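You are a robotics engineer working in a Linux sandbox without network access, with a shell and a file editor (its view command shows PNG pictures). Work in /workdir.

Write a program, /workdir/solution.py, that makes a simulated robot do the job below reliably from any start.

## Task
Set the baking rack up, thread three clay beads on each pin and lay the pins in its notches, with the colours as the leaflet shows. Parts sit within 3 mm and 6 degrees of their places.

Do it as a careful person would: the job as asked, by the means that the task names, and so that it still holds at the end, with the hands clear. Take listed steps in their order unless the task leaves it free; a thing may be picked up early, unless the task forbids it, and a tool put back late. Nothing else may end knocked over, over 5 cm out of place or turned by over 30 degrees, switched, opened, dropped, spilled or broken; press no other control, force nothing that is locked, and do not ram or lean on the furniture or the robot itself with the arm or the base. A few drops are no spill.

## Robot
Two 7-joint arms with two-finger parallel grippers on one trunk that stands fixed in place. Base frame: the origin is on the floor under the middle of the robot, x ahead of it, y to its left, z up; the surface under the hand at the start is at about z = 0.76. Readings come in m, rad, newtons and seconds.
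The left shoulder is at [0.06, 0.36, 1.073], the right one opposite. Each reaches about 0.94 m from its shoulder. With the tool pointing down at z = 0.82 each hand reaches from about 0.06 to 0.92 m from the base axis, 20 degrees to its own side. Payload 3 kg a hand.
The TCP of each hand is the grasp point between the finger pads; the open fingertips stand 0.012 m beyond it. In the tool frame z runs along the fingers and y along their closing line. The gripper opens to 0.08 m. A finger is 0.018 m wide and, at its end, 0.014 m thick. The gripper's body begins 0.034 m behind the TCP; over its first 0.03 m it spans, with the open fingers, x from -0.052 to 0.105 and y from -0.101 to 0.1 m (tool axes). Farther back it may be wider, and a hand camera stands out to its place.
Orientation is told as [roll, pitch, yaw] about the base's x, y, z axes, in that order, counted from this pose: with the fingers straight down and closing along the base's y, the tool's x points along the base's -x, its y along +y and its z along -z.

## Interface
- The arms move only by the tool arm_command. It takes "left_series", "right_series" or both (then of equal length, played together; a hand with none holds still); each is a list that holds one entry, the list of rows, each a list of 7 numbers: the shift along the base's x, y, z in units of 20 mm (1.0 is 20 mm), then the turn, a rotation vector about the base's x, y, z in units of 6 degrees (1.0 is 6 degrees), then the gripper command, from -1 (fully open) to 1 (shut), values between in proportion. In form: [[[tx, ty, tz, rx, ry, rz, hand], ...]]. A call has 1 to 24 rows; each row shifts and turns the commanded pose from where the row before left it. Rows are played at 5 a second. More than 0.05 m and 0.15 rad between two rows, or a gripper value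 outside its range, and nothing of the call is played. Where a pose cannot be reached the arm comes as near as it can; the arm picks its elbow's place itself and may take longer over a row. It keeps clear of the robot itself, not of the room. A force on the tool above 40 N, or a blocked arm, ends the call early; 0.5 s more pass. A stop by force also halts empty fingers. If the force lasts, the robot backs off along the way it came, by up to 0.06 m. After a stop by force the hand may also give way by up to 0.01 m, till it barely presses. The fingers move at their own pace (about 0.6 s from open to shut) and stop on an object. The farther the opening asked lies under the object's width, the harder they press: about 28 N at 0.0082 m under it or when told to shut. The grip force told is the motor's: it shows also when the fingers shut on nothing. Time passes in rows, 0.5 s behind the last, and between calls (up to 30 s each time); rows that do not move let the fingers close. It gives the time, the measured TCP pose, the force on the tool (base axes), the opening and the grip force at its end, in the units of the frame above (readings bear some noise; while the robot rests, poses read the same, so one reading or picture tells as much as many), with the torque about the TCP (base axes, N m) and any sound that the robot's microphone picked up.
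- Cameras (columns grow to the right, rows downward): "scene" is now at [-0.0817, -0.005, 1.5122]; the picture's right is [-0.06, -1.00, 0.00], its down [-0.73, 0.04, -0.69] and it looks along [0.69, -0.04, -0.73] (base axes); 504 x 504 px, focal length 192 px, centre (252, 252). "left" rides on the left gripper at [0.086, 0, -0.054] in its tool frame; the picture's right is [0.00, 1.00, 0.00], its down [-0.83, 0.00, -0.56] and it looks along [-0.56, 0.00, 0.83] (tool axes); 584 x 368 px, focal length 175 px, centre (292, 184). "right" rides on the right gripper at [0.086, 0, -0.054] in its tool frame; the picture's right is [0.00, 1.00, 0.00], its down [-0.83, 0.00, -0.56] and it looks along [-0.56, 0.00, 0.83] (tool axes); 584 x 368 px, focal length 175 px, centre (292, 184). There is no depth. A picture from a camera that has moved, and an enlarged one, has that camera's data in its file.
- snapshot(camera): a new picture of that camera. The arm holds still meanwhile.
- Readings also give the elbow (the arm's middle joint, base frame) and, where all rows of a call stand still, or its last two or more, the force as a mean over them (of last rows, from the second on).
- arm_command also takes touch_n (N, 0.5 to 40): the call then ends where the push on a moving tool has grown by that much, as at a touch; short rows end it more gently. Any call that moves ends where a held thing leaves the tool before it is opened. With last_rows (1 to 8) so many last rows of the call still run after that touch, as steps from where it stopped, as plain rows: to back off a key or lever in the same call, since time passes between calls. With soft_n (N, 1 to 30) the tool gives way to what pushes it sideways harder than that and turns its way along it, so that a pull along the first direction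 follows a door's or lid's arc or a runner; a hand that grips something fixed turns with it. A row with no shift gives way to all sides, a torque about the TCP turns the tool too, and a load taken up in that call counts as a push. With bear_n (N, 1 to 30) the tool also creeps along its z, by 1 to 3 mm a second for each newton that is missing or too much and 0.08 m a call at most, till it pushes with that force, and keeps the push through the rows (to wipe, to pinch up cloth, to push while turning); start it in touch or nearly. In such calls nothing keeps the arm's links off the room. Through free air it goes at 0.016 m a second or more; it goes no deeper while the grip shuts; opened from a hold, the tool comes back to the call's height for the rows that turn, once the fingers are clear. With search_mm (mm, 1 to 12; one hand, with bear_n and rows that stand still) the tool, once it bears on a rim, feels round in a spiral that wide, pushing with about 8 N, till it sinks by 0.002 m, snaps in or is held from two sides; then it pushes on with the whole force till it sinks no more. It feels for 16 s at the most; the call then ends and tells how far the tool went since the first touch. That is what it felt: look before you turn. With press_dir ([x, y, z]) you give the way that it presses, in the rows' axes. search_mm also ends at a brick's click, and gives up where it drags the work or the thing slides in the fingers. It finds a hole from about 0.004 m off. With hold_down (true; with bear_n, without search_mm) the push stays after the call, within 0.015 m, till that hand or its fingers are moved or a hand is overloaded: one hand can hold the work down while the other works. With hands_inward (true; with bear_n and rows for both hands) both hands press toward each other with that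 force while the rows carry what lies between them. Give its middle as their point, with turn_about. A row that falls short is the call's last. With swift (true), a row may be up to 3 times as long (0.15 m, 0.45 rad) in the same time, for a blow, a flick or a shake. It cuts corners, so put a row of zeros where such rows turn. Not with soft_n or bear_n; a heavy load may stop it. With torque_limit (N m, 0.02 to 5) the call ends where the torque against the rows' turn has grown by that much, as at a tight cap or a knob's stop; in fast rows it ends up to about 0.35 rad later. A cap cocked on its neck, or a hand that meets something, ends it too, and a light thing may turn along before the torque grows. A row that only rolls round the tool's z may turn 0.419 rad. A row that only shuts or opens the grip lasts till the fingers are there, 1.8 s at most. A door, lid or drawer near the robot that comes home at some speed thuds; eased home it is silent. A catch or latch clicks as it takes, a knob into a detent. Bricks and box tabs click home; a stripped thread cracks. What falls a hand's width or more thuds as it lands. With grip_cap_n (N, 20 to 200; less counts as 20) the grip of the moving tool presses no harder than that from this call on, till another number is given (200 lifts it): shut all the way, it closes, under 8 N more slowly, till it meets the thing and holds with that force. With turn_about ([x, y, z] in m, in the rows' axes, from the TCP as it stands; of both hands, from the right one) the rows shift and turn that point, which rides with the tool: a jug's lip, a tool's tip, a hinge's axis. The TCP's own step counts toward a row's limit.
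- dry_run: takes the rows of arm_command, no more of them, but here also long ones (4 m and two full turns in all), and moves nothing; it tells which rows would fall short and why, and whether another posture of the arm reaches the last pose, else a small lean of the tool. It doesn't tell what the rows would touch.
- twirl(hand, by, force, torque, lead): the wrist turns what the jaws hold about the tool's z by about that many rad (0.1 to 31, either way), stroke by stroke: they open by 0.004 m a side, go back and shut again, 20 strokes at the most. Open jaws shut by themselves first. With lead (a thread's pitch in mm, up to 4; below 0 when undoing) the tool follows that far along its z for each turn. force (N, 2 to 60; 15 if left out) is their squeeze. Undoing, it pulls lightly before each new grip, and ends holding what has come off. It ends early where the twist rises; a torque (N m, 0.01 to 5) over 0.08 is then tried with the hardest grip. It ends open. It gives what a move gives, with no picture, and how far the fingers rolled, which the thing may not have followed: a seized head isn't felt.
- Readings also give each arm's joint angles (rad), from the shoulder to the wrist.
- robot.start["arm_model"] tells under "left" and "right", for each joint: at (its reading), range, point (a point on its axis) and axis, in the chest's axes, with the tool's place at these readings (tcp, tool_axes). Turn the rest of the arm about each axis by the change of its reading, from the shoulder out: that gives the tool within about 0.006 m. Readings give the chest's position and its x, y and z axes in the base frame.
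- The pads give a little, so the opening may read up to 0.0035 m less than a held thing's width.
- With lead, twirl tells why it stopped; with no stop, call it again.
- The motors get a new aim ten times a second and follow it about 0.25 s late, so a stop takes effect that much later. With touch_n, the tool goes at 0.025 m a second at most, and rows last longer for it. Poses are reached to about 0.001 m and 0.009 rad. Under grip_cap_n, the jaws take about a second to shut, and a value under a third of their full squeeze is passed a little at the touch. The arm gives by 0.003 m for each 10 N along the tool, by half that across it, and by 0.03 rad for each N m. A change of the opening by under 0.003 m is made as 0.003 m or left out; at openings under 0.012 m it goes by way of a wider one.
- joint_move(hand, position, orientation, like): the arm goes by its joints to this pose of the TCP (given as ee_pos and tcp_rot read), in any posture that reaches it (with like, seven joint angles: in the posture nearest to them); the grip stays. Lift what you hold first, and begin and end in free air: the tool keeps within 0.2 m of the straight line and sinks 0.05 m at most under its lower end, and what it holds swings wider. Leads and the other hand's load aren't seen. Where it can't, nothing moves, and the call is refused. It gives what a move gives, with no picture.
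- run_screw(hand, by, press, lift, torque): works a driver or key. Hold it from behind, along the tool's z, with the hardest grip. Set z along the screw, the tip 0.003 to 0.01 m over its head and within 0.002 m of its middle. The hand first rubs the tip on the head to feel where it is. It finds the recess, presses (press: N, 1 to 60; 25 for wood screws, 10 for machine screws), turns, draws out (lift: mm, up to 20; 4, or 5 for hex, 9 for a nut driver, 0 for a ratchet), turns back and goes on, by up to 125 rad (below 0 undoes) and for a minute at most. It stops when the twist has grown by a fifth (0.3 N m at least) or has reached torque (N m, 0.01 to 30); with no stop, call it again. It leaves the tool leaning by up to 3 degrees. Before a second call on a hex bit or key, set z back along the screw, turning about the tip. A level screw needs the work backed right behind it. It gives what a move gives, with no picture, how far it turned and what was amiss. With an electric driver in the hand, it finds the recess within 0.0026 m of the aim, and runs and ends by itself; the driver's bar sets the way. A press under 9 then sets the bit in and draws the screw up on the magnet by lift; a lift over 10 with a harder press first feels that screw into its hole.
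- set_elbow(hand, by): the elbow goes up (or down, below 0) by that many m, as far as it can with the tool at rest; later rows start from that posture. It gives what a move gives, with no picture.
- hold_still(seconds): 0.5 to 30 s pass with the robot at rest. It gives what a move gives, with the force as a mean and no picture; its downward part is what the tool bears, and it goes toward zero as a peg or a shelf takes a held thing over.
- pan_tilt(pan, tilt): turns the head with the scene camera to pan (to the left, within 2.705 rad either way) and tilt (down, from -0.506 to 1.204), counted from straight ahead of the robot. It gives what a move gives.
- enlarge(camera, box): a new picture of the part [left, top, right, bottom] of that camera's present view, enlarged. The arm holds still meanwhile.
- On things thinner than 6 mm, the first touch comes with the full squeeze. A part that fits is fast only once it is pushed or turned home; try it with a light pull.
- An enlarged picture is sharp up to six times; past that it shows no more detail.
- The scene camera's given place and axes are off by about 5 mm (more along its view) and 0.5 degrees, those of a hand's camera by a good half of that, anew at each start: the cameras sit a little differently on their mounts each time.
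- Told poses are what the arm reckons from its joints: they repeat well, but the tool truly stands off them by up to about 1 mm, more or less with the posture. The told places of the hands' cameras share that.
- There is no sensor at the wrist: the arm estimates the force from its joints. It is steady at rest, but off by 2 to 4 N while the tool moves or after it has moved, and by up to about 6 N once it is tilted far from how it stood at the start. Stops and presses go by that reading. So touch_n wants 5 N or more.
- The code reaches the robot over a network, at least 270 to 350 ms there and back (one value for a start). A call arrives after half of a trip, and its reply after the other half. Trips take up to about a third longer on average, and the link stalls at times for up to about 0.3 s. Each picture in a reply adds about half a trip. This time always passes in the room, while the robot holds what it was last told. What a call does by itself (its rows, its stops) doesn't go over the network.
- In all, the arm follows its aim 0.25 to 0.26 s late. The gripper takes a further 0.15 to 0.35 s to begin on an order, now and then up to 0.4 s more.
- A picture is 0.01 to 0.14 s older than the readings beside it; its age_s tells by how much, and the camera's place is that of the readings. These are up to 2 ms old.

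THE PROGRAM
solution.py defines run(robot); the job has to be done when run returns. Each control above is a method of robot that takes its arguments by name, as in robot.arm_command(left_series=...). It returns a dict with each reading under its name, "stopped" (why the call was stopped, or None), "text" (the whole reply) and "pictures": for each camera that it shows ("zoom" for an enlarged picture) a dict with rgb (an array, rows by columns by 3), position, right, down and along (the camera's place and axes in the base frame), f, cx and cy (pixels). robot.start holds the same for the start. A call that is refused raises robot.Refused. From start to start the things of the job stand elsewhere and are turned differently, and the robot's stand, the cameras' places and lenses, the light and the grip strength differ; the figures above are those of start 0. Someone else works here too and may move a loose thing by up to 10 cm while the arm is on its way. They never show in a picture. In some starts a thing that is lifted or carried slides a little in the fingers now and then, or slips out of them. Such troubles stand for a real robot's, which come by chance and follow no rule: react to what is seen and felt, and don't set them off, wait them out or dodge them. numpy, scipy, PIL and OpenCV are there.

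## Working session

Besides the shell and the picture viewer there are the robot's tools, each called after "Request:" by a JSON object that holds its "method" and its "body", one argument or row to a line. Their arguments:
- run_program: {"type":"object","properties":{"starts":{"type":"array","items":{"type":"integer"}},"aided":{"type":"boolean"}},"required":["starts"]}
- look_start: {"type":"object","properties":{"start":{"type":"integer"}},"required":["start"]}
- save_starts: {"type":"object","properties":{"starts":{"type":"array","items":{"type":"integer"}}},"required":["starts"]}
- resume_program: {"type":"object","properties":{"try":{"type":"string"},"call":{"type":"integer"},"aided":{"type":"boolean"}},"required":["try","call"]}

Start 0 reads:
time_s: 0.0
left_ee_pos: [0.5549, 0.2192, 1.0506]
left_tcp_rot: [0.0, -0.002, -0.002]
left_wrist_force: [0.0, 0.0, 0.0]
left_wrist_torque: [0.0, 0.0, 0.0]
left_gripper_width: 0.0799
left_gripper_force: 0.0
left_joint angles: [0.145, -0.077, 0.129, 2.215, 0.01, 1.002, 0.267]
left_elbow: [0.115, 0.341, 1.3941]
right_ee_pos: [0.493, -0.1508, 1.0154]
right_tcp_rot: [0.0, 0.0, 0.001]
right_wrist_force: [0.0, 0.0, 0.0]
right_wrist_torque: [0.0, 0.0, 0.0]
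right_gripper_width: 0.0799
right_gripper_force: 0.0
right_joint angles: [0.349, -0.129, 0.101, 2.372, 0.017, 0.899, 0.436]
right_elbow: [0.095, -0.3381, 1.397]
chest position: [-0.0002, 0.0001, 1.0729]
chest axes: [[1.0, 0.0002, 0.0], [-0.0002, 1.0, 0.0], [0.0, 0.0, 1.0]]
head pan, tilt: [-0.059, 0.813]
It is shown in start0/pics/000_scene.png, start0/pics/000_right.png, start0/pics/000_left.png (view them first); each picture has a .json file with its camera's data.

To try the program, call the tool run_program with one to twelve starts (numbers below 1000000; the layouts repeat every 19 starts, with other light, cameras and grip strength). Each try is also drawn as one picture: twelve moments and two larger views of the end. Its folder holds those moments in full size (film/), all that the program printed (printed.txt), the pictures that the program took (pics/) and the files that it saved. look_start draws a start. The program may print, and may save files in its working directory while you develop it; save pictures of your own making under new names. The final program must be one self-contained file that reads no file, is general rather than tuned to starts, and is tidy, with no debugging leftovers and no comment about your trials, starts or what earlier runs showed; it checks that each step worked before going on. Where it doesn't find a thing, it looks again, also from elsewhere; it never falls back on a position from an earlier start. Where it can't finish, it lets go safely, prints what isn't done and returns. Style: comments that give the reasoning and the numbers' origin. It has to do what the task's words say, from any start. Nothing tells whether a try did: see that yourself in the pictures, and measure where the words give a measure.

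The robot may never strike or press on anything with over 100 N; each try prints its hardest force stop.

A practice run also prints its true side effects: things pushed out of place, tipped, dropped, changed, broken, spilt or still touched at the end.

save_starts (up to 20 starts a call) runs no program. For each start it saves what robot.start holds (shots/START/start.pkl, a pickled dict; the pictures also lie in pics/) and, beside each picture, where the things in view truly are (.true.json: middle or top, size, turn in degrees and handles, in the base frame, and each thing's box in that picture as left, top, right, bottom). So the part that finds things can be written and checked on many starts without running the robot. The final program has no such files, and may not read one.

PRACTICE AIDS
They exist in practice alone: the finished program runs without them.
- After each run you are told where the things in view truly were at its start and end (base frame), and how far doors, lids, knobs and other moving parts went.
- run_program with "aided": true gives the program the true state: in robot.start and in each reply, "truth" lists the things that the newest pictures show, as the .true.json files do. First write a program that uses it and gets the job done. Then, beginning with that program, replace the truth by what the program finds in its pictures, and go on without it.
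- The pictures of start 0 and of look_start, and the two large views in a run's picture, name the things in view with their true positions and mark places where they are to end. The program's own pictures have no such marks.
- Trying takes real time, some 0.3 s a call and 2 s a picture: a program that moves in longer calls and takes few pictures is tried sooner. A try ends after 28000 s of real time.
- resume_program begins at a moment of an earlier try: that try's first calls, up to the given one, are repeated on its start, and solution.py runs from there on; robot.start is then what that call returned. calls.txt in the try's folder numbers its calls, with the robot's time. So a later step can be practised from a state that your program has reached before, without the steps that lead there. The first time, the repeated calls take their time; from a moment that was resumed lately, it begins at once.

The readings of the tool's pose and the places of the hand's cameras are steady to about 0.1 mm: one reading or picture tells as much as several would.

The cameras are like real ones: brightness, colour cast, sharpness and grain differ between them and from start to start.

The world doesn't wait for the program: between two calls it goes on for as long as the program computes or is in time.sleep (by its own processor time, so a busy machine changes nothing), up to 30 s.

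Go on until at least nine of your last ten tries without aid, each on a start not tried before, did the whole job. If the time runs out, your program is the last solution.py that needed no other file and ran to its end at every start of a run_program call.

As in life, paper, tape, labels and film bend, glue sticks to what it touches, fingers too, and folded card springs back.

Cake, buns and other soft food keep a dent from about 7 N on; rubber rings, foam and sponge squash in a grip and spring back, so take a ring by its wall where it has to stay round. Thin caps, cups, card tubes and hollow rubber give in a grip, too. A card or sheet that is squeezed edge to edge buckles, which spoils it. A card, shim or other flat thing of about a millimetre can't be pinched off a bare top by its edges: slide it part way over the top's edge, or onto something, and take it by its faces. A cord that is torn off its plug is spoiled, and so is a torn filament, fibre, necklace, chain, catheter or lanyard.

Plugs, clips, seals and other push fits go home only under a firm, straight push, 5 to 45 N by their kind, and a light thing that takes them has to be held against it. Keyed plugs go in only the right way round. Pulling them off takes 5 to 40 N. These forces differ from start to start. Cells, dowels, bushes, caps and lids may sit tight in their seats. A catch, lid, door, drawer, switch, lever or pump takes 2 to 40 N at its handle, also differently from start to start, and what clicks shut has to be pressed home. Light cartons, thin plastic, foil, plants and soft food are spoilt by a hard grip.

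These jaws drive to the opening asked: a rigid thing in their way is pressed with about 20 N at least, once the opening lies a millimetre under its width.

```bash
cd /workdir; ls -laR . | head -50; cat start0/pics/*.json; nproc; free -g; python3 -V
```

```text
.:
total 16
drwxr-xr-x  4 agent agent 4096 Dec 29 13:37 .
drwxr-xr-x 22 root  root  4096 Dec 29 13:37 ..
drwxr-xr-x  2 agent agent 4096 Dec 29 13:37 pics
drwxr-xr-x  3 agent agent 4096 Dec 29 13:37 start0

./pics:
total 8
drwxr-xr-x 2 agent agent 4096 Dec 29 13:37 .
drwxr-xr-x 4 agent agent 4096 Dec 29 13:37 ..

./start0:
total 12
drwxr-xr-x 3 agent agent 4096 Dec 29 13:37 .
drwxr-xr-x 4 agent agent 4096 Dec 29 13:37 ..
drwxr-xr-x 2 agent agent 4096 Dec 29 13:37 pics

./start0/pics:
total 1020
drwxr-xr-x 2 agent agent   4096 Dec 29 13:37 .
drwxr-xr-x 3 agent agent   4096 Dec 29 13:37 ..
-rw-r--r-- 1 agent agent    193 Jan  1  1970 000_left.json
-rw-r--r-- 1 agent agent 343948 Jan  1  1970 000_left.png
-rw-r--r-- 1 agent agent    195 Jan  1  1970 000_right.json
-rw-r--r-- 1 agent agent 314371 Jan  1  1970 000_right.png
-rw-r--r-- 1 agent agent    199 Jan  1  1970 000_scene.json
-rw-r--r-- 1 agent agent 362019 Jan  1  1970 000_scene.png
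{"position": [0.4681, 0.2189, 1.1057], "right": [0.0012, 1.0, 0.0007], "down": [0.8267, -0.0013, 0.5628], "along": [0.5628, -0.0, -0.8267], "f": 174.8, "cx": 292.0, "cy": 184.0, "age_s": 0.046}{"position": [0.4066, -0.1496, 1.0694], "right": [-0.0017, 1.0, 0.001], "down": [0.8277, 0.0009, 0.5611], "along": [0.5611, 0.0018, -0.8277], "f": 174.8, "cx": 292.0, "cy": 184.0, "age_s": 0.028}{"position": [-0.0817, -0.005, 1.5122], "right": [-0.0597, -0.9982, 0.0], "down": [-0.7252, 0.0434, -0.6871], "along": [0.6859, -0.041, -0.7265], "f": 192.0, "cx": 252.0, "cy": 252.0, "age_s": 0.023}2
               total        used        free      shared  buff/cache   available
Mem:               3           0           3           0           0           3
Swap:              0           0           0
Python 3.13.15
```

View /workdir/start0/pics/000_scene.png

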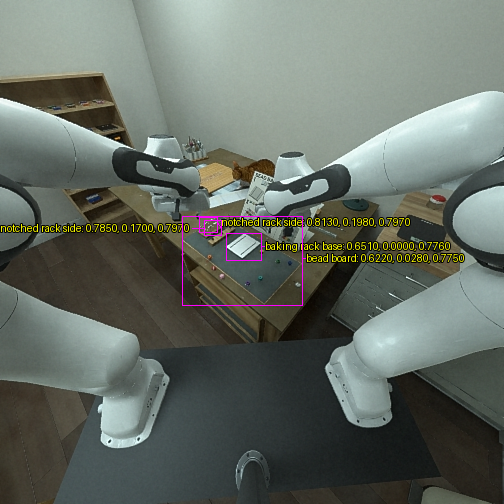

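View /workdir/start0/pics/000_right.png

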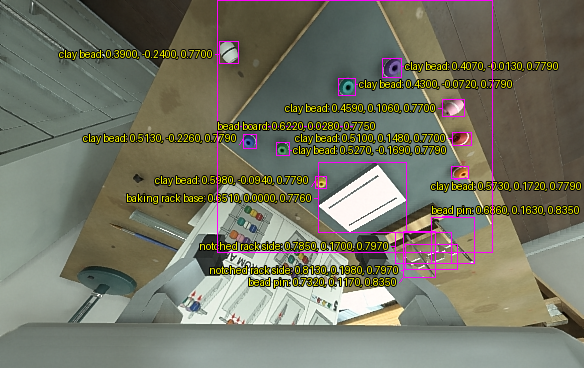

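View /workdir/start0/pics/000_left.png

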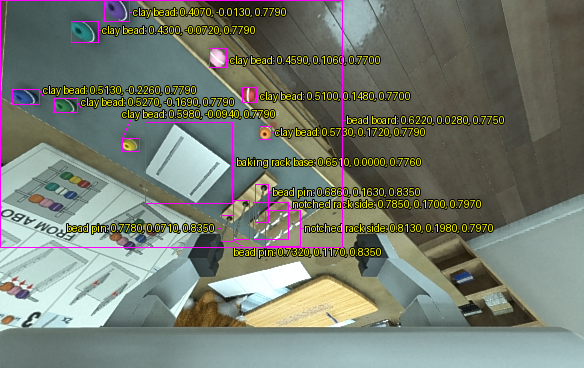

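Request:
{"method": "save_starts", "body": {
  "starts": [0,1,2,3,4,5,6,7,8,9,10,11,12,13,14,15,16,17,18]
}}

```text
shots/0: start.pkl, pics/000_scene.true.json, pics/000_right.true.json, pics/000_left.true.json
shots/1: start.pkl, pics/000_scene.true.json, pics/000_right.true.json, pics/000_left.true.json
shots/2: start.pkl, pics/000_scene.true.json, pics/000_right.true.json, pics/000_left.true.json
shots/3: start.pkl, pics/000_scene.true.json, pics/000_right.true.json, pics/000_left.true.json
shots/4: start.pkl, pics/000_scene.true.json, pics/000_right.true.json, pics/000_left.true.json
shots/5: start.pkl, pics/000_scene.true.json, pics/000_right.true.json, pics/000_left.true.json
shots/6: start.pkl, pics/000_scene.true.json, pics/000_right.true.json, pics/000_left.true.json
shots/7: start.pkl, pics/000_scene.true.json, pics/000_right.true.json, pics/000_left.true.json
shots/8: start.pkl, pics/000_scene.true.json, pics/000_right.true.json, pics/000_left.true.json
shots/9: start.pkl, pics/000_scene.true.json, pics/000_right.true.json, pics/000_left.true.json
shots/10: start.pkl, pics/000_scene.true.json, pics/000_right.true.json, pics/000_left.true.json
shots/11: start.pkl, pics/000_scene.true.json, pics/000_right.true.json, pics/000_left.true.json
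shots/12: start.pkl, pics/000_scene.true.json, pics/000_right.true.json, pics/000_left.true.json
shots/13: start.pkl, pics/000_scene.true.json, pics/000_right.true.json, pics/000_left.true.json
shots/14: start.pkl, pics/000_scene.true.json, pics/000_right.true.json, pics/000_left.true.json
shots/15: start.pkl, pics/000_scene.true.json, pics/000_right.true.json, pics/000_left.true.json
shots/16: start.pkl, pics/000_scene.true.json, pics/000_right.true.json, pics/000_left.true.json
shots/17: start.pkl, pics/000_scene.true.json, pics/000_right.true.json, pics/000_left.true.json
shots/18: start.pkl, pics/000_scene.true.json, pics/000_right.true.json, pics/000_left.true.json
```

Request:
{"method": "look_start", "body": {
  "start": 1
}}

```text
time_s: 0.0
left_ee_pos: [0.5183, 0.1864, 1.0744]
left_tcp_rot: [0.0, 0.002, -0.002]
left_wrist_force: [0.0, 0.0, 0.0]
left_wrist_torque: [0.0, 0.0, 0.0]
left_gripper_width: 0.0801
left_gripper_force: 0.1
left_joint angles: [0.271, -0.173, 0.087, 2.257, 0.017, 1.058, 0.346]
left_elbow: [0.084, 0.3462, 1.398]
right_ee_pos: [0.6091, -0.1913, 1.107]
right_tcp_rot: [0.0, 0.0, 0.0]
right_wrist_force: [0.0, 0.0, 0.0]
right_wrist_torque: [0.0, 0.0, 0.0]
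right_gripper_width: 0.0801
right_gripper_force: 0.0
right_joint angles: [0.218, 0.056, 0.08, 1.906, -0.005, 1.18, 0.3]
right_elbow: [0.1559, -0.332, 1.3839]
chest position: [-0.0, -0.0, 1.073]
chest axes: [[1.0, -0.0002, 0.0], [0.0002, 1.0, 0.0], [0.0, 0.0, 1.0]]
head pan, tilt: [0.117, 0.878]
pictures: runs/002_start1/pics/000_scene.png, runs/002_start1/pics/000_right.png, runs/002_start1/pics/000_left.png
```

```bash
cd /workdir; cat shots/0/pics/000_right.true.json; echo; python3 -c "
import pickle
d=pickle.load(open('shots/0/start.pkl','rb'))
for k,v in d.items():
    if k=='pictures':
        for c,p in v.items(): print(c,{a:(b if a!='rgb' else b.shape) for a,b in p.items()})
    else: print(repr(k),v)
"; pip list 2>/dev/null
```

```text
{"time_s": 0.0, "things": [{"name": "notched rack side", "centre": [0.813, 0.198, 0.797], "size": [0.005, 0.12, 0.048], "yaw": -135.0, "tilt": 0, "foot_top_z": [0.773, 0.821], "box": [405, 244, 457, 269]}, {"name": "notched rack side", "centre": [0.785, 0.17, 0.797], "size": [0.005, 0.12, 0.048], "yaw": -135.0, "tilt": 0, "foot_top_z": [0.773, 0.821], "box": [395, 232, 451, 263]}, {"name": "bead pin", "centre": [0.686, 0.163, 0.835], "size": [0.015, 0.015, 0.125], "yaw": -135.0, "tilt": 0, "foot_top_z": [0.773, 0.898], "box": [431, 217, 474, 263]}, {"name": "clay bead", "centre": [0.407, -0.013, 0.779], "size": [0.022, 0.022, 0.02], "yaw": -52.0, "tilt": 0, "foot_top_z": [0.769, 0.789], "box": [382, 58, 401, 77]}, {"name": "clay bead", "centre": [0.459, 0.106, 0.77], "size": [0.022, 0.022, 0.02], "yaw": -134.0, "tilt": 90, "foot_top_z": [0.756, 0.785], "box": [442, 99, 464, 116]}, {"name": "clay bead", "centre": [0.573, 0.172, 0.779], "size": [0.022, 0.022, 0.02], "yaw": -41.0, "tilt": 0, "foot_top_z": [0.769, 0.789], "box": [451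, 166, 468, 178]}, {"name": "bead pin", "centre": [0.732, 0.117, 0.835], "size": [0.015, 0.015, 0.125], "yaw": -135.0, "tilt": 0, "foot_top_z": [0.773, 0.898], "box": [403, 231, 435, 277]}, {"name": "clay bead", "centre": [0.513, -0.226, 0.779], "size": [0.022, 0.022, 0.02], "yaw": 22.0, "tilt": 0, "foot_top_z": [0.769, 0.789], "box": [243, 134, 256, 148]}, {"name": "clay bead", "centre": [0.39, -0.24, 0.77], "size": [0.022, 0.022, 0.02], "yaw": -61.0, "tilt": 90, "foot_top_z": [0.756, 0.785], "box": [219, 41, 238, 63]}, {"name": "clay bead", "centre": [0.43, -0.072, 0.779], "size": [0.022, 0.022, 0.02], "yaw": -17.0, "tilt": 0, "foot_top_z": [0.769, 0.789], "box": [338, 78, 355, 95]}, {"name": "bead pin", "centre": [0.778, 0.071, 0.835], "size": [0.015, 0.015, 0.125], "yaw": -135.0, "tilt": 0, "foot_top_z": [0.773, 0.898]}, {"name": "clay bead", "centre": [0.51, 0.148, 0.77], "size": [0.022, 0.022, 0.02], "yaw": -9.0, "tilt": 90, "foot_top_z": [0.756, 0.785], "box": [452, 132, 471, 145]}, {"name": "clay bead", "centre": [0.598, -0.094, 0.779], "size": [0.022, 0.022, 0.02], "yaw": 1.0, "tilt": 0, "foot_top_z": [0.769, 0.789], "box": [315, 176, 326, 188]}, {"name": "clay bead", "centre": [0.527, -0.169, 0.779], "size": [0.022, 0.022, 0.02], "yaw": 157.0, "tilt": 0, "foot_top_z": [0.769, 0.789], "box": [276, 142, 289, 155]}, {"name": "baking rack base", "centre": [0.651, 0.0, 0.776], "size": [0.12, 0.144, 0.014], "yaw": -135.0, "tilt": 0, "foot_top_z": [0.769, 0.783], "box": [318, 162, 406, 232]}, {"name": "bead board", "centre": [0.622, 0.028, 0.775], "size": [0.6, 0.3, 0.031], "yaw": -135.0, "tilt": 0, "foot_top_z": [0.76, 0.791], "box": [217, 0, 492, 252]}]}
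'stopped' None
'text' time_s: 0.0
left_ee_pos: [0.5549, 0.2192, 1.0506]
left_tcp_rot: [0.0, -0.002, -0.002]
left_wrist_force: [0.0, 0.0, 0.0]
left_wrist_torque: [0.0, 0.0, 0.0]
left_gripper_width: 0.0799
left_gripper_force: 0.0
left_joint angles: [0.145, -0.077, 0.129, 2.215, 0.01, 1.002, 0.267]
left_elbow: [0.115, 0.341, 1.3941]
right_ee_pos: [0.493, -0.1508, 1.0154]
right_tcp_rot: [0.0, 0.0, 0.001]
right_wrist_force: [0.0, 0.0, 0.0]
right_wrist_torque: [0.0, 0.0, 0.0]
right_gripper_width: 0.0799
right_gripper_force: 0.0
right_joint angles: [0.349, -0.129, 0.101, 2.372, 0.017, 0.899, 0.436]
right_elbow: [0.095, -0.3381, 1.397]
chest position: [-0.0002, 0.0001, 1.0729]
chest axes: [[1.0, 0.0002, 0.0], [-0.0002, 1.0, 0.0], [0.0, 0.0, 1.0]]
head pan, tilt: [-0.059, 0.813]
'time_s' 0.0
'left_ee_pos' [0.5549, 0.2192, 1.0506]
'left_tcp_rot' [0.0, -0.002, -0.002]
'left_wrist_force' [0.0, 0.0, 0.0]
'left_wrist_torque' [0.0, 0.0, 0.0]
'left_gripper_width' 0.0799
'left_gripper_force' 0.0
'left_joint angles' [0.145, -0.077, 0.129, 2.215, 0.01, 1.002, 0.267]
'left_elbow' [0.115, 0.341, 1.3941]
'right_ee_pos' [0.493, -0.1508, 1.0154]
'right_tcp_rot' [0.0, 0.0, 0.001]
'right_wrist_force' [0.0, 0.0, 0.0]
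'right_wrist_torque' [0.0, 0.0, 0.0]
'right_gripper_width' 0.0799
'right_gripper_force' 0.0
'right_joint angles' [0.349, -0.129, 0.101, 2.372, 0.017, 0.899, 0.436]
'right_elbow' [0.095, -0.3381, 1.397]
'chest position' [-0.0002, 0.0001, 1.0729]
'chest axes' [[1.0, 0.0002, 0.0], [-0.0002, 1.0, 0.0], [0.0, 0.0, 1.0]]
'head pan, tilt' [-0.059, 0.813]
scene {'position': array([-0.0817, -0.005 ,  1.5122]), 'right': array([-0.0597, -0.9982,  0.    ]), 'down': array([-0.7252,  0.0434, -0.6871]), 'along': array([ 0.6859, -0.041 , -0.7265]), 'f': 192.0, 'cx': 252.0, 'cy': 252.0, 'age_s': 0.023, 'rgb': (504, 504, 3)}
right {'position': array([ 0.4066, -0.1496,  1.0694]), 'right': array([-0.0017,  1.    ,  0.001 ]), 'down': array([0.8277, 0.0009, 0.5611]), 'along': array([ 0.5611,  0.0018, -0.8277]), 'f': 174.8, 'cx': 292.0, 'cy': 184.0, 'age_s': 0.028, 'rgb': (368, 584, 3)}
left {'position': array([0.4681, 0.2189, 1.1057]), 'right': array([1.2e-03, 1.0e+00, 7.0e-04]), 'down': array([ 0.8267, -0.0013,  0.5628]), 'along': array([ 0.5628, -0.    , -0.8267]), 'f': 174.8, 'cx': 292.0, 'cy': 184.0, 'age_s': 0.046, 'rgb': (368, 584, 3)}
'arm_model' {'left': {'at': [0.14556, -0.07679, 0.12985, 2.21447, 0.01134, 1.00234, 0.26634], 'range': [[-2.86234, 2.86234], [-1.72788, 1.72788], [-2.86234, 2.86234], [0.10472, 3.03687], [-2.86234, 2.86234], [-0.57596, 3.12414], [-3.64774, 2.07694]], 'point': [[0.06, 0.36, 0.0], [0.06, 0.36, 0.0], [0.036, 0.3635, 0.3151], [0.1152, 0.3411, 0.3213], [0.4698, 0.2425, 0.1845], [0.4698, 0.2425, 0.1845], [0.5548, 0.2191, 0.0776]], 'axis': [[0.0, 0.0, -1.0], [0.145, 0.9894, 0.0], [0.0759, -0.0111, -0.9971], [0.2715, 0.9624, 0.0099], [-0.813, 0.2238, 0.5375], [0.2657, 0.9641, 0.0004], [-0.001, -0.0001, 1.0]], 'slides': [False, False, False, False, False, False, False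], 'tcp': [0.5549, 0.2191, -0.0224], 'tool_axes': [[-1.0, 0.0026, -0.001], [0.0026, 1.0, 0.0001], [0.001, 0.0001, -1.0]]}, 'right': {'at': [0.34819, -0.12968, 0.10053, 2.37173, 0.01676, 0.89972, 0.43668], 'range': [[-2.86234, 2.86234], [-1.72788, 1.72788], [-2.86234, 2.86234], [0.10472, 3.03687], [-2.86234, 2.86234], [-0.57596, 3.12414], [-3.64774, 2.07694]], 'point': [[0.06, -0.36, 0.0], [0.06, -0.36, 0.0], [0.0216, -0.3739, 0.3133], [0.0953, -0.3384, 0.324], [0.4134, -0.188, 0.1495], [0.4134, -0.188, 0.1495], [0.493, -0.1508, 0.0424]], 'axis': [[0.0, 0.0, 1.0], [-0.3412, 0.94, 0.0], [-0.1216, -0.0441, 0.9916], [-0.4331, 0.9013, -0.013], [0.7089, 0.3317, -0.6225], [-0.4237, 0.9058, 0.0001], [-0.0007, -0.0002, -1.0]], 'slides': [False, False, False, False, False, False, False], 'tcp': [0.493, -0.1508, -0.0576], 'tool_axes': [[-1.0, -0.0008, 0.0007], [-0.0008, 1.0, -0.0002], [-0.0007, -0.0002, -1.0]]}}
```

View /workdir/runs/002_start1/pics/000_scene.png

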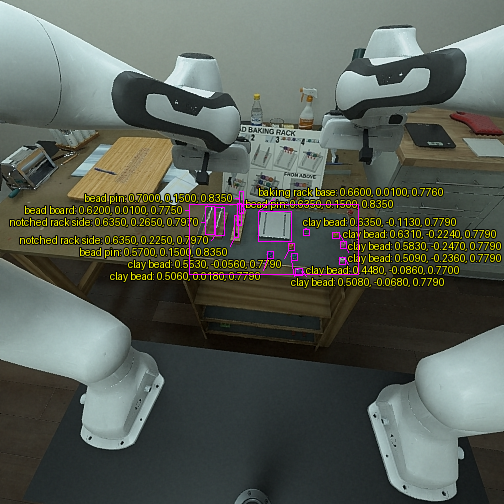

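View /workdir/runs/002_start1/pics/000_right.png

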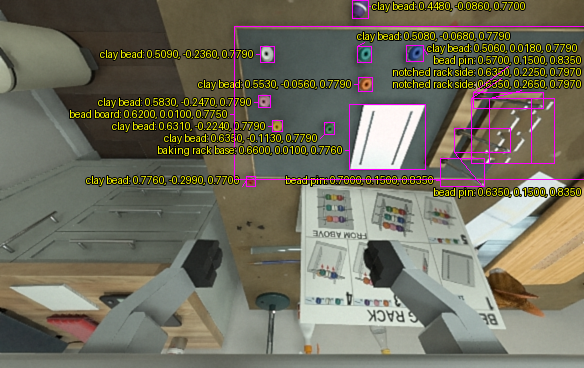

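```bash
cd /workdir; cat > tab.py <<'E'
import json,glob,numpy as np,sys
def things(s):
    out={}
    for c in ['scene','left','right']:
        for t in json.load(open(f'shots/{s}/pics/000_{c}.true.json'))['things']:
            out[(t['name'],tuple(t['centre']))]=t
    return list(out.values())
if __name__=='__main__':
  for s in range(19):
    T=things(s)
    b=[t for t in T if t['name']=='bead board'][0]
    a=np.radians(b['yaw']);R=np.array([[np.cos(a),-np.sin(a)],[np.sin(a),np.cos(a)]])
    print('==',s,b['centre'],b['yaw'],b['size'])
    for t in sorted(T,key=lambda t:t['name']):
        if t is b: continue
        l=R.T@(np.array(t['centre'][:2])-b['centre'][:2])
        print('   ',t['name'],t['centre'],np.round(l,3),t['yaw'],t['tilt'],t['size'])
E
python3 tab.py
```

```text
== 0 [0.622, 0.028, 0.775] -135.0 [0.6, 0.3, 0.031]
    baking rack base [0.651, 0.0, 0.776] [-0.001  0.04 ] -135.0 0 [0.12, 0.144, 0.014]
    bead pin [0.686, 0.163, 0.835] [-0.141 -0.05 ] -135.0 0 [0.015, 0.015, 0.125]
    bead pin [0.732, 0.117, 0.835] [-0.141  0.015] -135.0 0 [0.015, 0.015, 0.125]
    bead pin [0.778, 0.071, 0.835] [-0.141  0.08 ] -135.0 0 [0.015, 0.015, 0.125]
    clay bead [0.407, -0.013, 0.779] [ 0.181 -0.123] -52.0 0 [0.022, 0.022, 0.02]
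    clay bead [0.459, 0.106, 0.77] [ 0.06 -0.17] -134.0 90 [0.022, 0.022, 0.02]
    clay bead [0.573, 0.172, 0.779] [-0.067 -0.136] -41.0 0 [0.022, 0.022, 0.02]
    clay bead [0.513, -0.226, 0.779] [0.257 0.103] 22.0 0 [0.022, 0.022, 0.02]
    clay bead [0.39, -0.24, 0.77] [0.354 0.025] -61.0 90 [0.022, 0.022, 0.02]
    clay bead [0.43, -0.072, 0.779] [ 0.206 -0.065] -17.0 0 [0.022, 0.022, 0.02]
    clay bead [0.51, 0.148, 0.77] [-0.006 -0.164] -9.0 90 [0.022, 0.022, 0.02]
    clay bead [0.598, -0.094, 0.779] [0.103 0.069] 1.0 0 [0.022, 0.022, 0.02]
    clay bead [0.527, -0.169, 0.779] [0.206 0.072] 157.0 0 [0.022, 0.022, 0.02]
    notched rack side [0.813, 0.198, 0.797] [-0.255  0.015] -135.0 0 [0.005, 0.12, 0.048]
    notched rack side [0.785, 0.17, 0.797] [-0.216  0.015] -135.0 0 [0.005, 0.12, 0.048]
== 1 [0.62, 0.01, 0.775] -90.0 [0.6, 0.3, 0.031]
    baking rack base [0.66, 0.01, 0.776] [0.   0.04] -90.0 0 [0.12, 0.144, 0.014]
    bead pin [0.57, 0.15, 0.835] [-0.14 -0.05] -90.0 0 [0.015, 0.015, 0.125]
    bead pin [0.635, 0.15, 0.835] [-0.14   0.015] -90.0 0 [0.015, 0.015, 0.125]
    bead pin [0.7, 0.15, 0.835] [-0.14  0.08] -90.0 0 [0.015, 0.015, 0.125]
    clay bead [0.448, -0.086, 0.77] [ 0.096 -0.172] 68.0 90 [0.022, 0.022, 0.02]
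    clay bead [0.583, -0.247, 0.779] [ 0.257 -0.037] -13.0 0 [0.022, 0.022, 0.02]
    clay bead [0.553, -0.056, 0.779] [ 0.066 -0.067] 36.0 0 [0.022, 0.022, 0.02]
    clay bead [0.506, 0.018, 0.779] [-0.008 -0.114] -9.0 0 [0.022, 0.022, 0.02]
    clay bead [0.509, -0.236, 0.779] [ 0.246 -0.111] 46.0 0 [0.022, 0.022, 0.02]
    clay bead [0.508, -0.068, 0.779] [ 0.078 -0.112] -38.0 0 [0.022, 0.022, 0.02]
    clay bead [0.776, -0.299, 0.77] [0.309 0.156] -49.0 0 [0.022, 0.022, 0.02]
    clay bead [0.631, -0.224, 0.779] [0.234 0.011] -76.0 0 [0.022, 0.022, 0.02]
    clay bead [0.635, -0.113, 0.779] [0.123 0.015] 73.0 0 [0.022, 0.022, 0.02]
    notched rack side [0.635, 0.265, 0.797] [-0.255  0.015] -90.0 0 [0.005, 0.12, 0.048]
    notched rack side [0.635, 0.225, 0.797] [-0.215  0.015] -90.0 0 [0.005, 0.12, 0.048]
== 2 [0.47, 0.36, 0.775] -90.0 [0.6, 0.3, 0.031]
    baking rack base [0.51, 0.36, 0.776] [0.   0.04] -90.0 0 [0.12, 0.144, 0.014]
    bead pin [0.42, 0.5, 0.835] [-0.14 -0.05] -90.0 0 [0.015, 0.015, 0.125]
    bead pin [0.485, 0.5, 0.835] [-0.14   0.015] -90.0 0 [0.015, 0.015, 0.125]
    bead pin [0.55, 0.5, 0.835] [-0.14  0.08] -90.0 0 [0.015, 0.015, 0.125]
    clay bead [0.362, 0.432, 0.779] [-0.072 -0.108] 54.0 0 [0.022, 0.022, 0.02]
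    clay bead [0.422, 0.273, 0.779] [ 0.087 -0.048] 84.0 0 [0.022, 0.022, 0.02]
    clay bead [0.306, 0.272, 0.77] [ 0.088 -0.164] 167.0 0 [0.022, 0.022, 0.02]
    clay bead [0.361, 0.309, 0.779] [ 0.051 -0.109] 23.0 0 [0.022, 0.022, 0.02]
    clay bead [0.5, 0.114, 0.779] [0.246 0.03 ] -38.0 0 [0.022, 0.022, 0.02]
    clay bead [0.59, 0.07, 0.779] [0.29 0.12] 62.0 0 [0.022, 0.022, 0.02]
    clay bead [0.544, 0.461, 0.779] [-0.101  0.074] 144.0 0 [0.022, 0.022, 0.02]
    clay bead [0.445, 0.098, 0.779] [ 0.262 -0.025] -109.0 0 [0.022, 0.022, 0.02]
    clay bead [0.497, 0.065, 0.779] [0.295 0.027] 75.0 0 [0.022, 0.022, 0.02]
    notched rack side [0.485, 0.615, 0.797] [-0.255  0.015] -90.0 0 [0.005, 0.12, 0.048]
    notched rack side [0.485, 0.575, 0.797] [-0.215  0.015] -90.0 0 [0.005, 0.12, 0.048]Traceback (most recent call last):
  File "/workdir/tab.py", line 11, in <module>
    b=[t for t in T if t['name']=='bead board'][0]
      ~~~~~~~~~~~~~~~~~~~~~~~~~~~~~~~~~~~~~~~~~^^^
IndexError: list index out of range
```

```bash
cd /workdir; mkdir -p v; python3 -c "
import pickle,numpy as np
from PIL import Image
ims=[pickle.load(open(f'shots/{s}/start.pkl','rb'))['pictures']['scene']['rgb'][100:340,100:400] for s in range(19)]
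ims.append(ims[0]*0)
g=np.vstack([np.hstack(ims[i*5:i*5+5]) for i in range(4)])
Image.fromarray(g).save('v/a.png')
"; python3 -c "import cv2,scipy,numpy;print(cv2.__version__,scipy.__version__,numpy.__version__)"; python3 -c "import matplotlib"
```

```text
4.12.0 1.16.1 2.3.5Traceback (most recent call last):
  File "<string>", line 1, in <module>
    import matplotlib
ModuleNotFoundError: No module named 'matplotlib'
```

View /workdir/v/a.png

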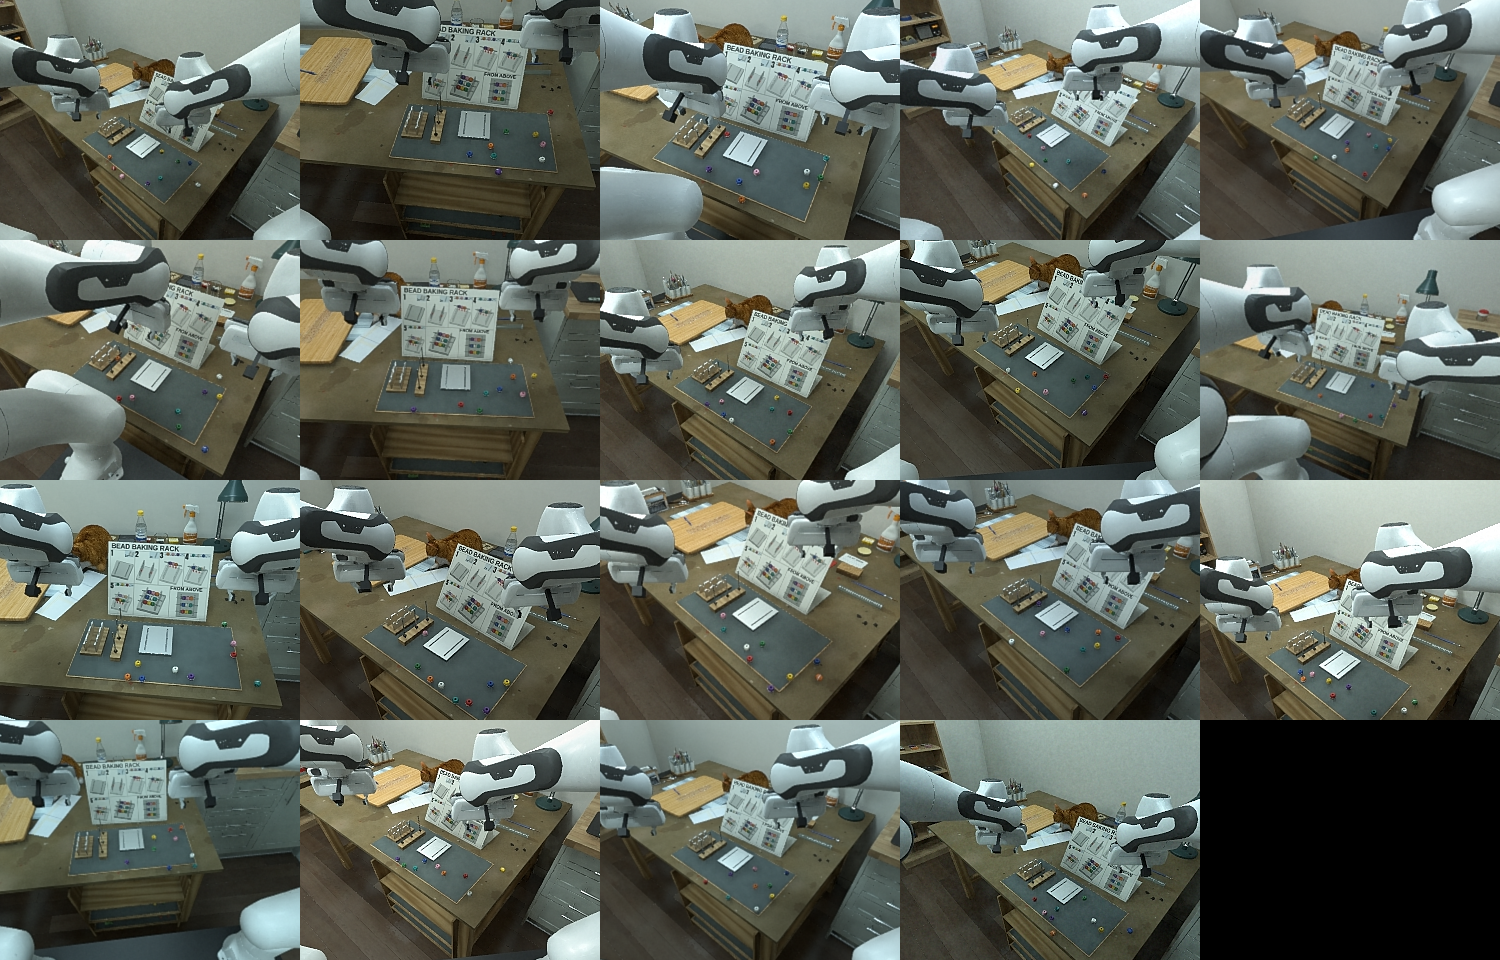

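```bash
cd /workdir; cat > tab.py <<'E'
import json,glob,numpy as np,sys,pickle
def things(s):
    out={}
    for c in ['scene','left','right']:
        for t in json.load(open(f'shots/{s}/pics/000_{c}.true.json'))['things']:
            out[(t['name'],tuple(t['centre']))]=t
    return list(out.values())
if __name__=='__main__':
  for s in range(19):
    T=things(s)
    b=[t for t in T if t['name']=='baking rack base'][0]
    a=np.radians(b['yaw']);R=np.array([[np.cos(a),-np.sin(a)],[np.sin(a),np.cos(a)]])
    d=pickle.load(open(f'shots/{s}/start.pkl','rb'))
    print('==',s,b['centre'],b['yaw'],'L',d['left_ee_pos'],'R',d['right_ee_pos'],d['chest position'] if 'chest position' in d else '',round(d['pictures']['scene']['f']),round(d['pictures']['left']['f']),round(d['pictures']['right']['f']), set(t['name'] for t in T)-{'clay bead','bead pin','bead board','baking rack base','notched rack side'})
    for n in ['bead pin','notched rack side','clay bead']:
      o=[]
      for t in T:
        if t['name']!=n: continue
        l=R.T@(np.array(t['centre'][:2])-b['centre'][:2])
        o.append('(%d,%d,%d%s)'%(round(l[0]*1e3),round(l[1]*1e3),round(t['centre'][2]*1e3),'' if t['tilt']==0 else ' T%d'%t['tilt']))
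      print('   ',n[:8],' '.join(sorted(o)))
E
python3 tab.py
```

```text
== 0 [0.651, 0.0, 0.776] -135.0 L [0.5549, 0.2192, 1.0506] R [0.493, -0.1508, 1.0154] [-0.0002, 0.0001, 1.0729] 192 175 175 set()
    bead pin (-140,-25,835) (-140,-91,835) (-140,40,835)
    notched  (-215,-25,797) (-255,-25,797)
    clay bea (-5,-204,770 T90) (-66,-177,779) (104,29,779) (182,-163,779) (207,-105,779) (207,32,779) (257,62,779) (354,-15,770 T90) (61,-211,770 T90)
== 1 [0.66, 0.01, 0.776] -90.0 L [0.5183, 0.1864, 1.0744] R [0.6091, -0.1913, 1.107] [-0.0, -0.0, 1.073] 259 175 175 set()
    bead pin (-140,-25,835) (-140,-90,835) (-140,40,835)
    notched  (-215,-25,797) (-255,-25,797)
    clay bea (-8,-154,779) (123,-25,779) (234,-29,779) (246,-151,779) (257,-77,779) (309,116,770) (66,-107,779) (78,-152,779) (96,-212,770 T90)
== 2 [0.51, 0.36, 0.776] -90.0 L [0.37, 0.4468, 1.0167] R [0.4827, 0.0486, 1.0407] [-0.0, -0.0001, 1.0728] 259 175 175 set()
    bead pin (-140,-25,835) (-140,-90,835) (-140,40,835)
    notched  (-215,-25,797) (-255,-25,797)
    clay bea (-101,34,779) (-72,-148,779) (246,-10,779) (262,-65,779) (290,80,779) (295,-13,779) (51,-149,779) (87,-88,779) (88,-204,770)
== 3 [0.721, 0.0, 0.776] -135.0 L [0.4571, 0.2563, 1.0391] R [0.5863, -0.1338, 1.0995] [-0.0001, -0.0001, 1.0732] 199 175 175 {'bead rack leaflet'}
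    bead pin (-141,-25,835) (-141,-90,835) (-141,40,835)
    notched  (-216,-25,797) (-255,-25,797)
    clay bea (-175,-67,779) (-83,-99,779) (102,-153,779) (183,-80,779) (233,-214,770 T90) (333,2,770 T180) (35,-105,779) (351,-161,770 T90) (72,-215,770 T90)
== 4 [0.651, -0.071, 0.776] -135.0 L [0.5674, 0.1378, 1.0239] R [0.5046, -0.3083, 1.0615] [0.0003, 0.0, 1.0728] 198 175 175 set()
    bead pin (-140,-25,835) (-140,-91,835) (-140,40,835)
    notched  (-215,-25,797) (-255,-25,797)
    clay bea (109,-65,779) (112,-170,779) (136,-105,779) (168,37,779) (235,-8,779) (271,63,779) (274,-168,779) (291,13,779) (38,-215,770 T90)
== 5 [0.46, 0.41, 0.776] -90.0 L [0.3458, 0.3824, 1.0934] R [0.4068, 0.0513, 1.0629] [0.0, 0.0002, 1.0729] 229 175 175 set()
    bead pin (-140,-25,835) (-140,-90,835) (-140,40,835)
    notched  (-215,-25,797) (-255,-25,797)
    clay bea (-183,1,779) (-39,-176,779) (186,-106,779) (221,-163,779) (233,34,779) (250,152,770 T90) (292,43,779) (3,-145,779) (336,-185,770 T90)
== 6 [0.66, 0.01, 0.776] -90.0 L [0.545, 0.2717, 1.1067] R [0.6525, -0.2215, 1.0692] [-0.0, -0.0, 1.0731] 245 175 175 set()
    bead pin (-140,-25,835) (-140,-90,835) (-140,40,835)
    notched  (-215,-25,797) (-255,-25,797)
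    clay bea (-151,-184,779) (122,-90,779) (178,-64,779) (24,-152,779) (241,12,779) (246,125,770 T90) (268,-86,779) (336,31,770 T180) (94,-176,779)Traceback (most recent call last):
  File "/workdir/tab.py", line 11, in <module>
    b=[t for t in T if t['name']=='baking rack base'][0]
      ~~~~~~~~~~~~~~~~~~~~~~~~~~~~~~~~~~~~~~~~~~~~~~~^^^
IndexError: list index out of range
```

```bash
cd /workdir; cat > tab.py <<'E'
import json,glob,numpy as np,sys,pickle
def things(s):
    out={}
    for c in ['scene','left','right']:
        for t in json.load(open(f'shots/{s}/pics/000_{c}.true.json'))['things']:
            out[(t['name'],tuple(t['centre']))]=t
    return list(out.values())
def frame(T):
    b=[t for t in T if t['name']=='baking rack base']
    if b: b=b[0]; off=np.zeros(2)
    else: b=[t for t in T if t['name']=='bead board'][0]; off=np.array([0,.04])
    a=np.radians(b['yaw']);R=np.array([[np.cos(a),-np.sin(a)],[np.sin(a),np.cos(a)]])
    return np.array(b['centre'][:2])+R@off,R,b['yaw']
if __name__=='__main__':
  for s in range(3,19):
    T=things(s)
    c,R,yaw=frame(T)
    d=pickle.load(open(f'shots/{s}/start.pkl','rb'))
    print('==',s,c,yaw,'L',d['left_ee_pos'],'R',d['right_ee_pos'],round(d['pictures']['scene']['f']),round(d['pictures']['left']['f']),round(d['pictures']['right']['f']))
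    for n in ['bead pin','notched rack side','clay bead','bead rack leaflet']:
      o=[]
      for t in T:
        if t['name']!=n: continue
        l=R.T@(np.array(t['centre'][:2])-c)
        o.append('(%d,%d,%d%s)'%(round(l[0]*1e3),round(l[1]*1e3),round(t['centre'][2]*1e3),'' if t['tilt']==0 else ' T%d'%t['tilt']))
        if 'leaf' in n: o.append(str(t))
      if o and (s>6 and n=='clay bead' or 'leaf' in n): print('   ',n[:8],' '.join(sorted(o)))
E
python3 tab.py
```

```text
== 3 [0.721 0.   ] -135.0 L [0.4571, 0.2563, 1.0391] R [0.5863, -0.1338, 1.0995] 199 175 175
    bead rac (41,247,893) {'name': 'bead rack leaflet', 'centre': [0.867, -0.204, 0.893], 'size': [0.42, 0.193, 0.265], 'yaw': -132.0, 'tilt': 0, 'foot_top_z': [0.76, 1.025], 'box': [112, 145, 339, 340]}
== 4 [ 0.651 -0.071] -135.0 L [0.5674, 0.1378, 1.0239] R [0.5046, -0.3083, 1.0615] 198 175 175
== 5 [0.46 0.41] -90.0 L [0.3458, 0.3824, 1.0934] R [0.4068, 0.0513, 1.0629] 229 175 175
== 6 [0.66 0.01] -90.0 L [0.545, 0.2717, 1.1067] R [0.6525, -0.2215, 1.0692] 245 175 175Traceback (most recent call last):
  File "/workdir/tab.py", line 17, in <module>
    c,R,yaw=frame(T)
            ~~~~~^^^
  File "/workdir/tab.py", line 11, in frame
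    else: b=[t for t in T if t['name']=='bead board'][0]; off=np.array([0,.04])
            ~~~~~~~~~~~~~~~~~~~~~~~~~~~~~~~~~~~~~~~~~^^^
IndexError: list index out of range
```

```bash
cd /workdir; python3 - <<'E'
from tab import *
for s in range(7,19):
    T=things(s)
    print(s,[(t['name'],t['centre'],t['yaw']) for t in T if t['name'] not in('clay bead',)][:4], len([t for t in T if t['name']=='clay bead']))
E
```

```text
7 [('notched rack side', [0.849, 0.092, 0.797], -135.0), ('notched rack side', [0.82, 0.064, 0.797], -135.0), ('bead pin', [0.721, 0.057, 0.835], -135.0), ('bead pin', [0.767, 0.011, 0.835], -135.0)] 8
8 [('notched rack side', [0.849, 0.163, 0.797], -135.0), ('notched rack side', [0.82, 0.134, 0.797], -135.0), ('bead pin', [0.721, 0.127, 0.835], -135.0), ('bead pin', [0.767, 0.081, 0.835], -135.0)] 9
9 [('notched rack side', [0.585, 0.665, 0.797], -90.0), ('notched rack side', [0.585, 0.625, 0.797], -90.0), ('bead pin', [0.52, 0.55, 0.835], -90.0), ('bead pin', [0.585, 0.55, 0.835], -90.0)] 9
10 [('notched rack side', [0.585, 0.315, 0.797], -90.0), ('notched rack side', [0.585, 0.275, 0.797], -90.0), ('bead pin', [0.52, 0.2, 0.835], -90.0), ('bead pin', [0.585, 0.2, 0.835], -90.0)] 9
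11 [('notched rack side', [0.813, 0.127, 0.797], -135.0), ('notched rack side', [0.785, 0.099, 0.797], -135.0), ('bead pin', [0.686, 0.092, 0.835], -135.0), ('bead pin', [0.732, 0.046, 0.835], -135.0)] 9
12 [('notched rack side', [0.813, 0.198, 0.797], -135.0), ('notched rack side', [0.785, 0.17, 0.797], -135.0), ('bead pin', [0.686, 0.163, 0.835], -135.0), ('bead pin', [0.732, 0.117, 0.835], -135.0)] 9
13 [('notched rack side', [0.884, 0.198, 0.797], -135.0), ('notched rack side', [0.856, 0.17, 0.797], -135.0), ('bead pin', [0.757, 0.163, 0.835], -135.0), ('bead pin', [0.803, 0.117, 0.835], -135.0)] 9
14 [('notched rack side', [0.884, 0.198, 0.797], -135.0), ('notched rack side', [0.856, 0.17, 0.797], -135.0), ('bead pin', [0.757, 0.163, 0.835], -135.0), ('bead pin', [0.803, 0.117, 0.835], -135.0)] 9
15 [('notched rack side', [0.635, 0.265, 0.797], -90.0), ('notched rack side', [0.635, 0.225, 0.797], -90.0), ('bead pin', [0.57, 0.15, 0.835], -90.0), ('bead pin', [0.635, 0.15, 0.835], -90.0)] 9
16 [('notched rack side', [0.884, 0.198, 0.797], -135.0), ('notched rack side', [0.856, 0.17, 0.797], -135.0), ('bead pin', [0.757, 0.163, 0.835], -135.0), ('bead pin', [0.803, 0.117, 0.835], -135.0)] 9
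17 [('notched rack side', [0.884, 0.198, 0.797], -135.0), ('notched rack side', [0.856, 0.17, 0.797], -135.0), ('bead pin', [0.757, 0.163, 0.835], -135.0), ('bead pin', [0.803, 0.117, 0.835], -135.0)] 9
18 [('notched rack side', [0.813, 0.127, 0.797], -135.0), ('notched rack side', [0.785, 0.099, 0.797], -135.0), ('bead pin', [0.686, 0.092, 0.835], -135.0), ('bead pin', [0.732, 0.046, 0.835], -135.0)] 9
```

```bash
cd /workdir; cat > tab.py <<'E'
import json,glob,numpy as np,sys,pickle
def things(s):
    out={}
    for c in ['scene','left','right']:
        for t in json.load(open(f'shots/{s}/pics/000_{c}.true.json'))['things']:
            out[(t['name'],tuple(t['centre']))]=t
    return list(out.values())
def frame(T):
    S=[t for t in T if t['name']=='notched rack side']
    a=np.radians(S[0]['yaw']);R=np.array([[np.cos(a),-np.sin(a)],[np.sin(a),np.cos(a)]])
    c=np.mean([t['centre'][:2] for t in S],0)
    return c+R@[.235,.025],R,S[0]['yaw']
if __name__=='__main__':
  for s in range(19):
    T=things(s)
    c,R,yaw=frame(T)
    d=pickle.load(open(f'shots/{s}/start.pkl','rb'))
    print('==',s,c.round(3),yaw,'L',np.round(d['left_ee_pos'],2),'R',np.round(d['right_ee_pos'],2))
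    for n in ['clay bead','bead rack leaflet']:
      o=[]
      for t in T:
        if t['name']!=n: continue
        l=R.T@(np.array(t['centre'][:2])-c)
        o.append('(%d,%d,%d%s)'%(round(l[0]*1e3),round(l[1]*1e3),round(t['centre'][2]*1e3),'' if t['tilt']==0 else ' T%d'%t['tilt']))
        if 'leaf' in n: o.append(str(t['yaw']-yaw))
      if o and (s>6 and n=='clay bead' or 'leaf' in n): print('   ',n[:8],' '.join(sorted(o)))
E
python3 tab.py
cat > solution.py <<'E'
import numpy as np, pickle
def run(robot):
    r=robot.enlarge(camera='scene',box=[150,150,330,330])
    print(r['text'], r.keys())
    print(dir(robot))
E
```

```text
== 0 [0.651 0.   ] -135.0 L [0.55 0.22 1.05] R [ 0.49 -0.15  1.02]
== 1 [0.66 0.01] -90.0 L [0.52 0.19 1.07] R [ 0.61 -0.19  1.11]
== 2 [0.51 0.36] -90.0 L [0.37 0.45 1.02] R [0.48 0.05 1.04]
== 3 [0.722 0.   ] -135.0 L [0.46 0.26 1.04] R [ 0.59 -0.13  1.1 ]
    bead rac (41,247,893) 3.0
== 4 [ 0.651 -0.071] -135.0 L [0.57 0.14 1.02] R [ 0.5  -0.31  1.06]
== 5 [0.46 0.41] -90.0 L [0.35 0.38 1.09] R [0.41 0.05 1.06]
== 6 [0.66 0.01] -90.0 L [0.55 0.27 1.11] R [ 0.65 -0.22  1.07]
== 7 [ 0.686 -0.106] -135.0 L [0.53 0.22 1.03] R [ 0.6  -0.35  1.1 ]
    clay bea (-35,-129,779) (-77,-179,779) (148,45,779) (169,-27,779) (22,-179,779) (241,3,779) (263,-167,779) (69,-183,779)
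    bead rac (40,237,893) 2.0
== 8 [ 0.686 -0.035] -135.0 L [0.51 0.21 1.04] R [ 0.63 -0.27  1.07]
    clay bea (-58,-178,779) (150,-161,779) (198,-37,779) (232,19,779) (290,-13,779) (293,72,779) (326,-133,770 T90) (46,-118,779) (51,-226,770 T180)
    bead rac (22,236,893) -3.0
== 9 [0.61 0.41] -90.0 L [0.36 0.49 1.1 ] R [0.41 0.05 1.05]
    clay bea (-53,-136,779) (101,-203,770) (169,45,779) (171,-202,770) (229,-156,779) (266,156,770 T180) (278,-139,779) (314,-42,770) (314,60,770)
== 10 [0.61 0.06] -90.0 L [0.52 0.36 1.05] R [ 0.55 -0.21  1.05]
    clay bea (-33,-185,779) (-55,-123,779) (-82,-182,779) (131,-161,779) (270,123,770 T90) (285,-50,779) (291,6,779) (353,-160,770 T90) (77,-137,779)
== 11 [ 0.651 -0.071] -135.0 L [0.63 0.15 1.06] R [ 0.47 -0.3   1.06]
    clay bea (-103,-14,779) (-3,-159,779) (116,-167,779) (191,-183,779) (230,-162,779) (244,-58,779) (283,-17,779) (289,-150,779) (70,-172,779)
== 12 [0.651 0.   ] -135.0 L [0.49 0.29 1.03] R [ 0.6  -0.19  1.08]
    clay bea (-21,-150,779) (-79,-103,779) (104,-146,779) (131,-95,779) (147,-173,779) (273,-201,770) (291,-130,779) (314,-11,770) (357,-58,770 T90)
    bead rac (-72,242,893) 2.0
== 13 [0.722 0.   ] -135.0 L [0.61 0.32 1.07] R [ 0.55 -0.19  1.08]
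    clay bea (-105,-7,779) (-19,-227,770 T180) (189,41,779) (206,-68,779) (225,-177,779) (230,-15,779) (261,72,779) (40,-119,779) (94,-34,779)
    bead rac (32,239,893) 0.0
== 14 [0.722 0.   ] -135.0 L [0.63 0.3  1.01] R [ 0.53 -0.14  1.12]
    clay bea (-42,-126,779) (-48,-169,779) (-90,-152,779) (104,-149,779) (119,-75,779) (268,-105,779) (342,-19,770 T180) (350,43,770 T90) (39,-106,779)
== 15 [0.66 0.01] -90.0 L [0.53 0.25 1.1 ] R [ 0.46 -0.23  1.11]
    clay bea (-29,-151,779) (108,-84,779) (117,-3,779) (165,-202,770) (213,45,779) (228,-25,779) (275,56,779) (285,-150,779) (286,-205,770)
== 16 [0.722 0.   ] -135.0 L [0.64 0.28 1.11] R [ 0.49 -0.17  1.08]
    clay bea (-31,-184,779) (-87,-175,779) (103,-87,779) (153,-101,779) (242,-51,779) (27,-101,779) (27,-164,779) (314,-114,770) (354,99,770 T90)
== 17 [0.722 0.   ] -135.0 L [0.58 0.34 1.06] R [ 0.52 -0.2   1.11]
    clay bea (-6,-202,770) (125,4,779) (139,-201,770) (196,-82,779) (244,-37,779) (260,81,779) (277,-175,779) (288,-80,779) (57,-98,779)
== 18 [ 0.651 -0.071] -135.0 L [0.64 0.2  1.03] R [ 0.52 -0.31  1.03]
    clay bea (-61,-149,779) (104,27,779) (129,-215,770 T90) (216,-50,779) (265,-64,779) (33,-171,779) (349,26,770 T90) (57,-116,779) (76,-169,779)
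    bead rac (38,248,893) 3.0
```

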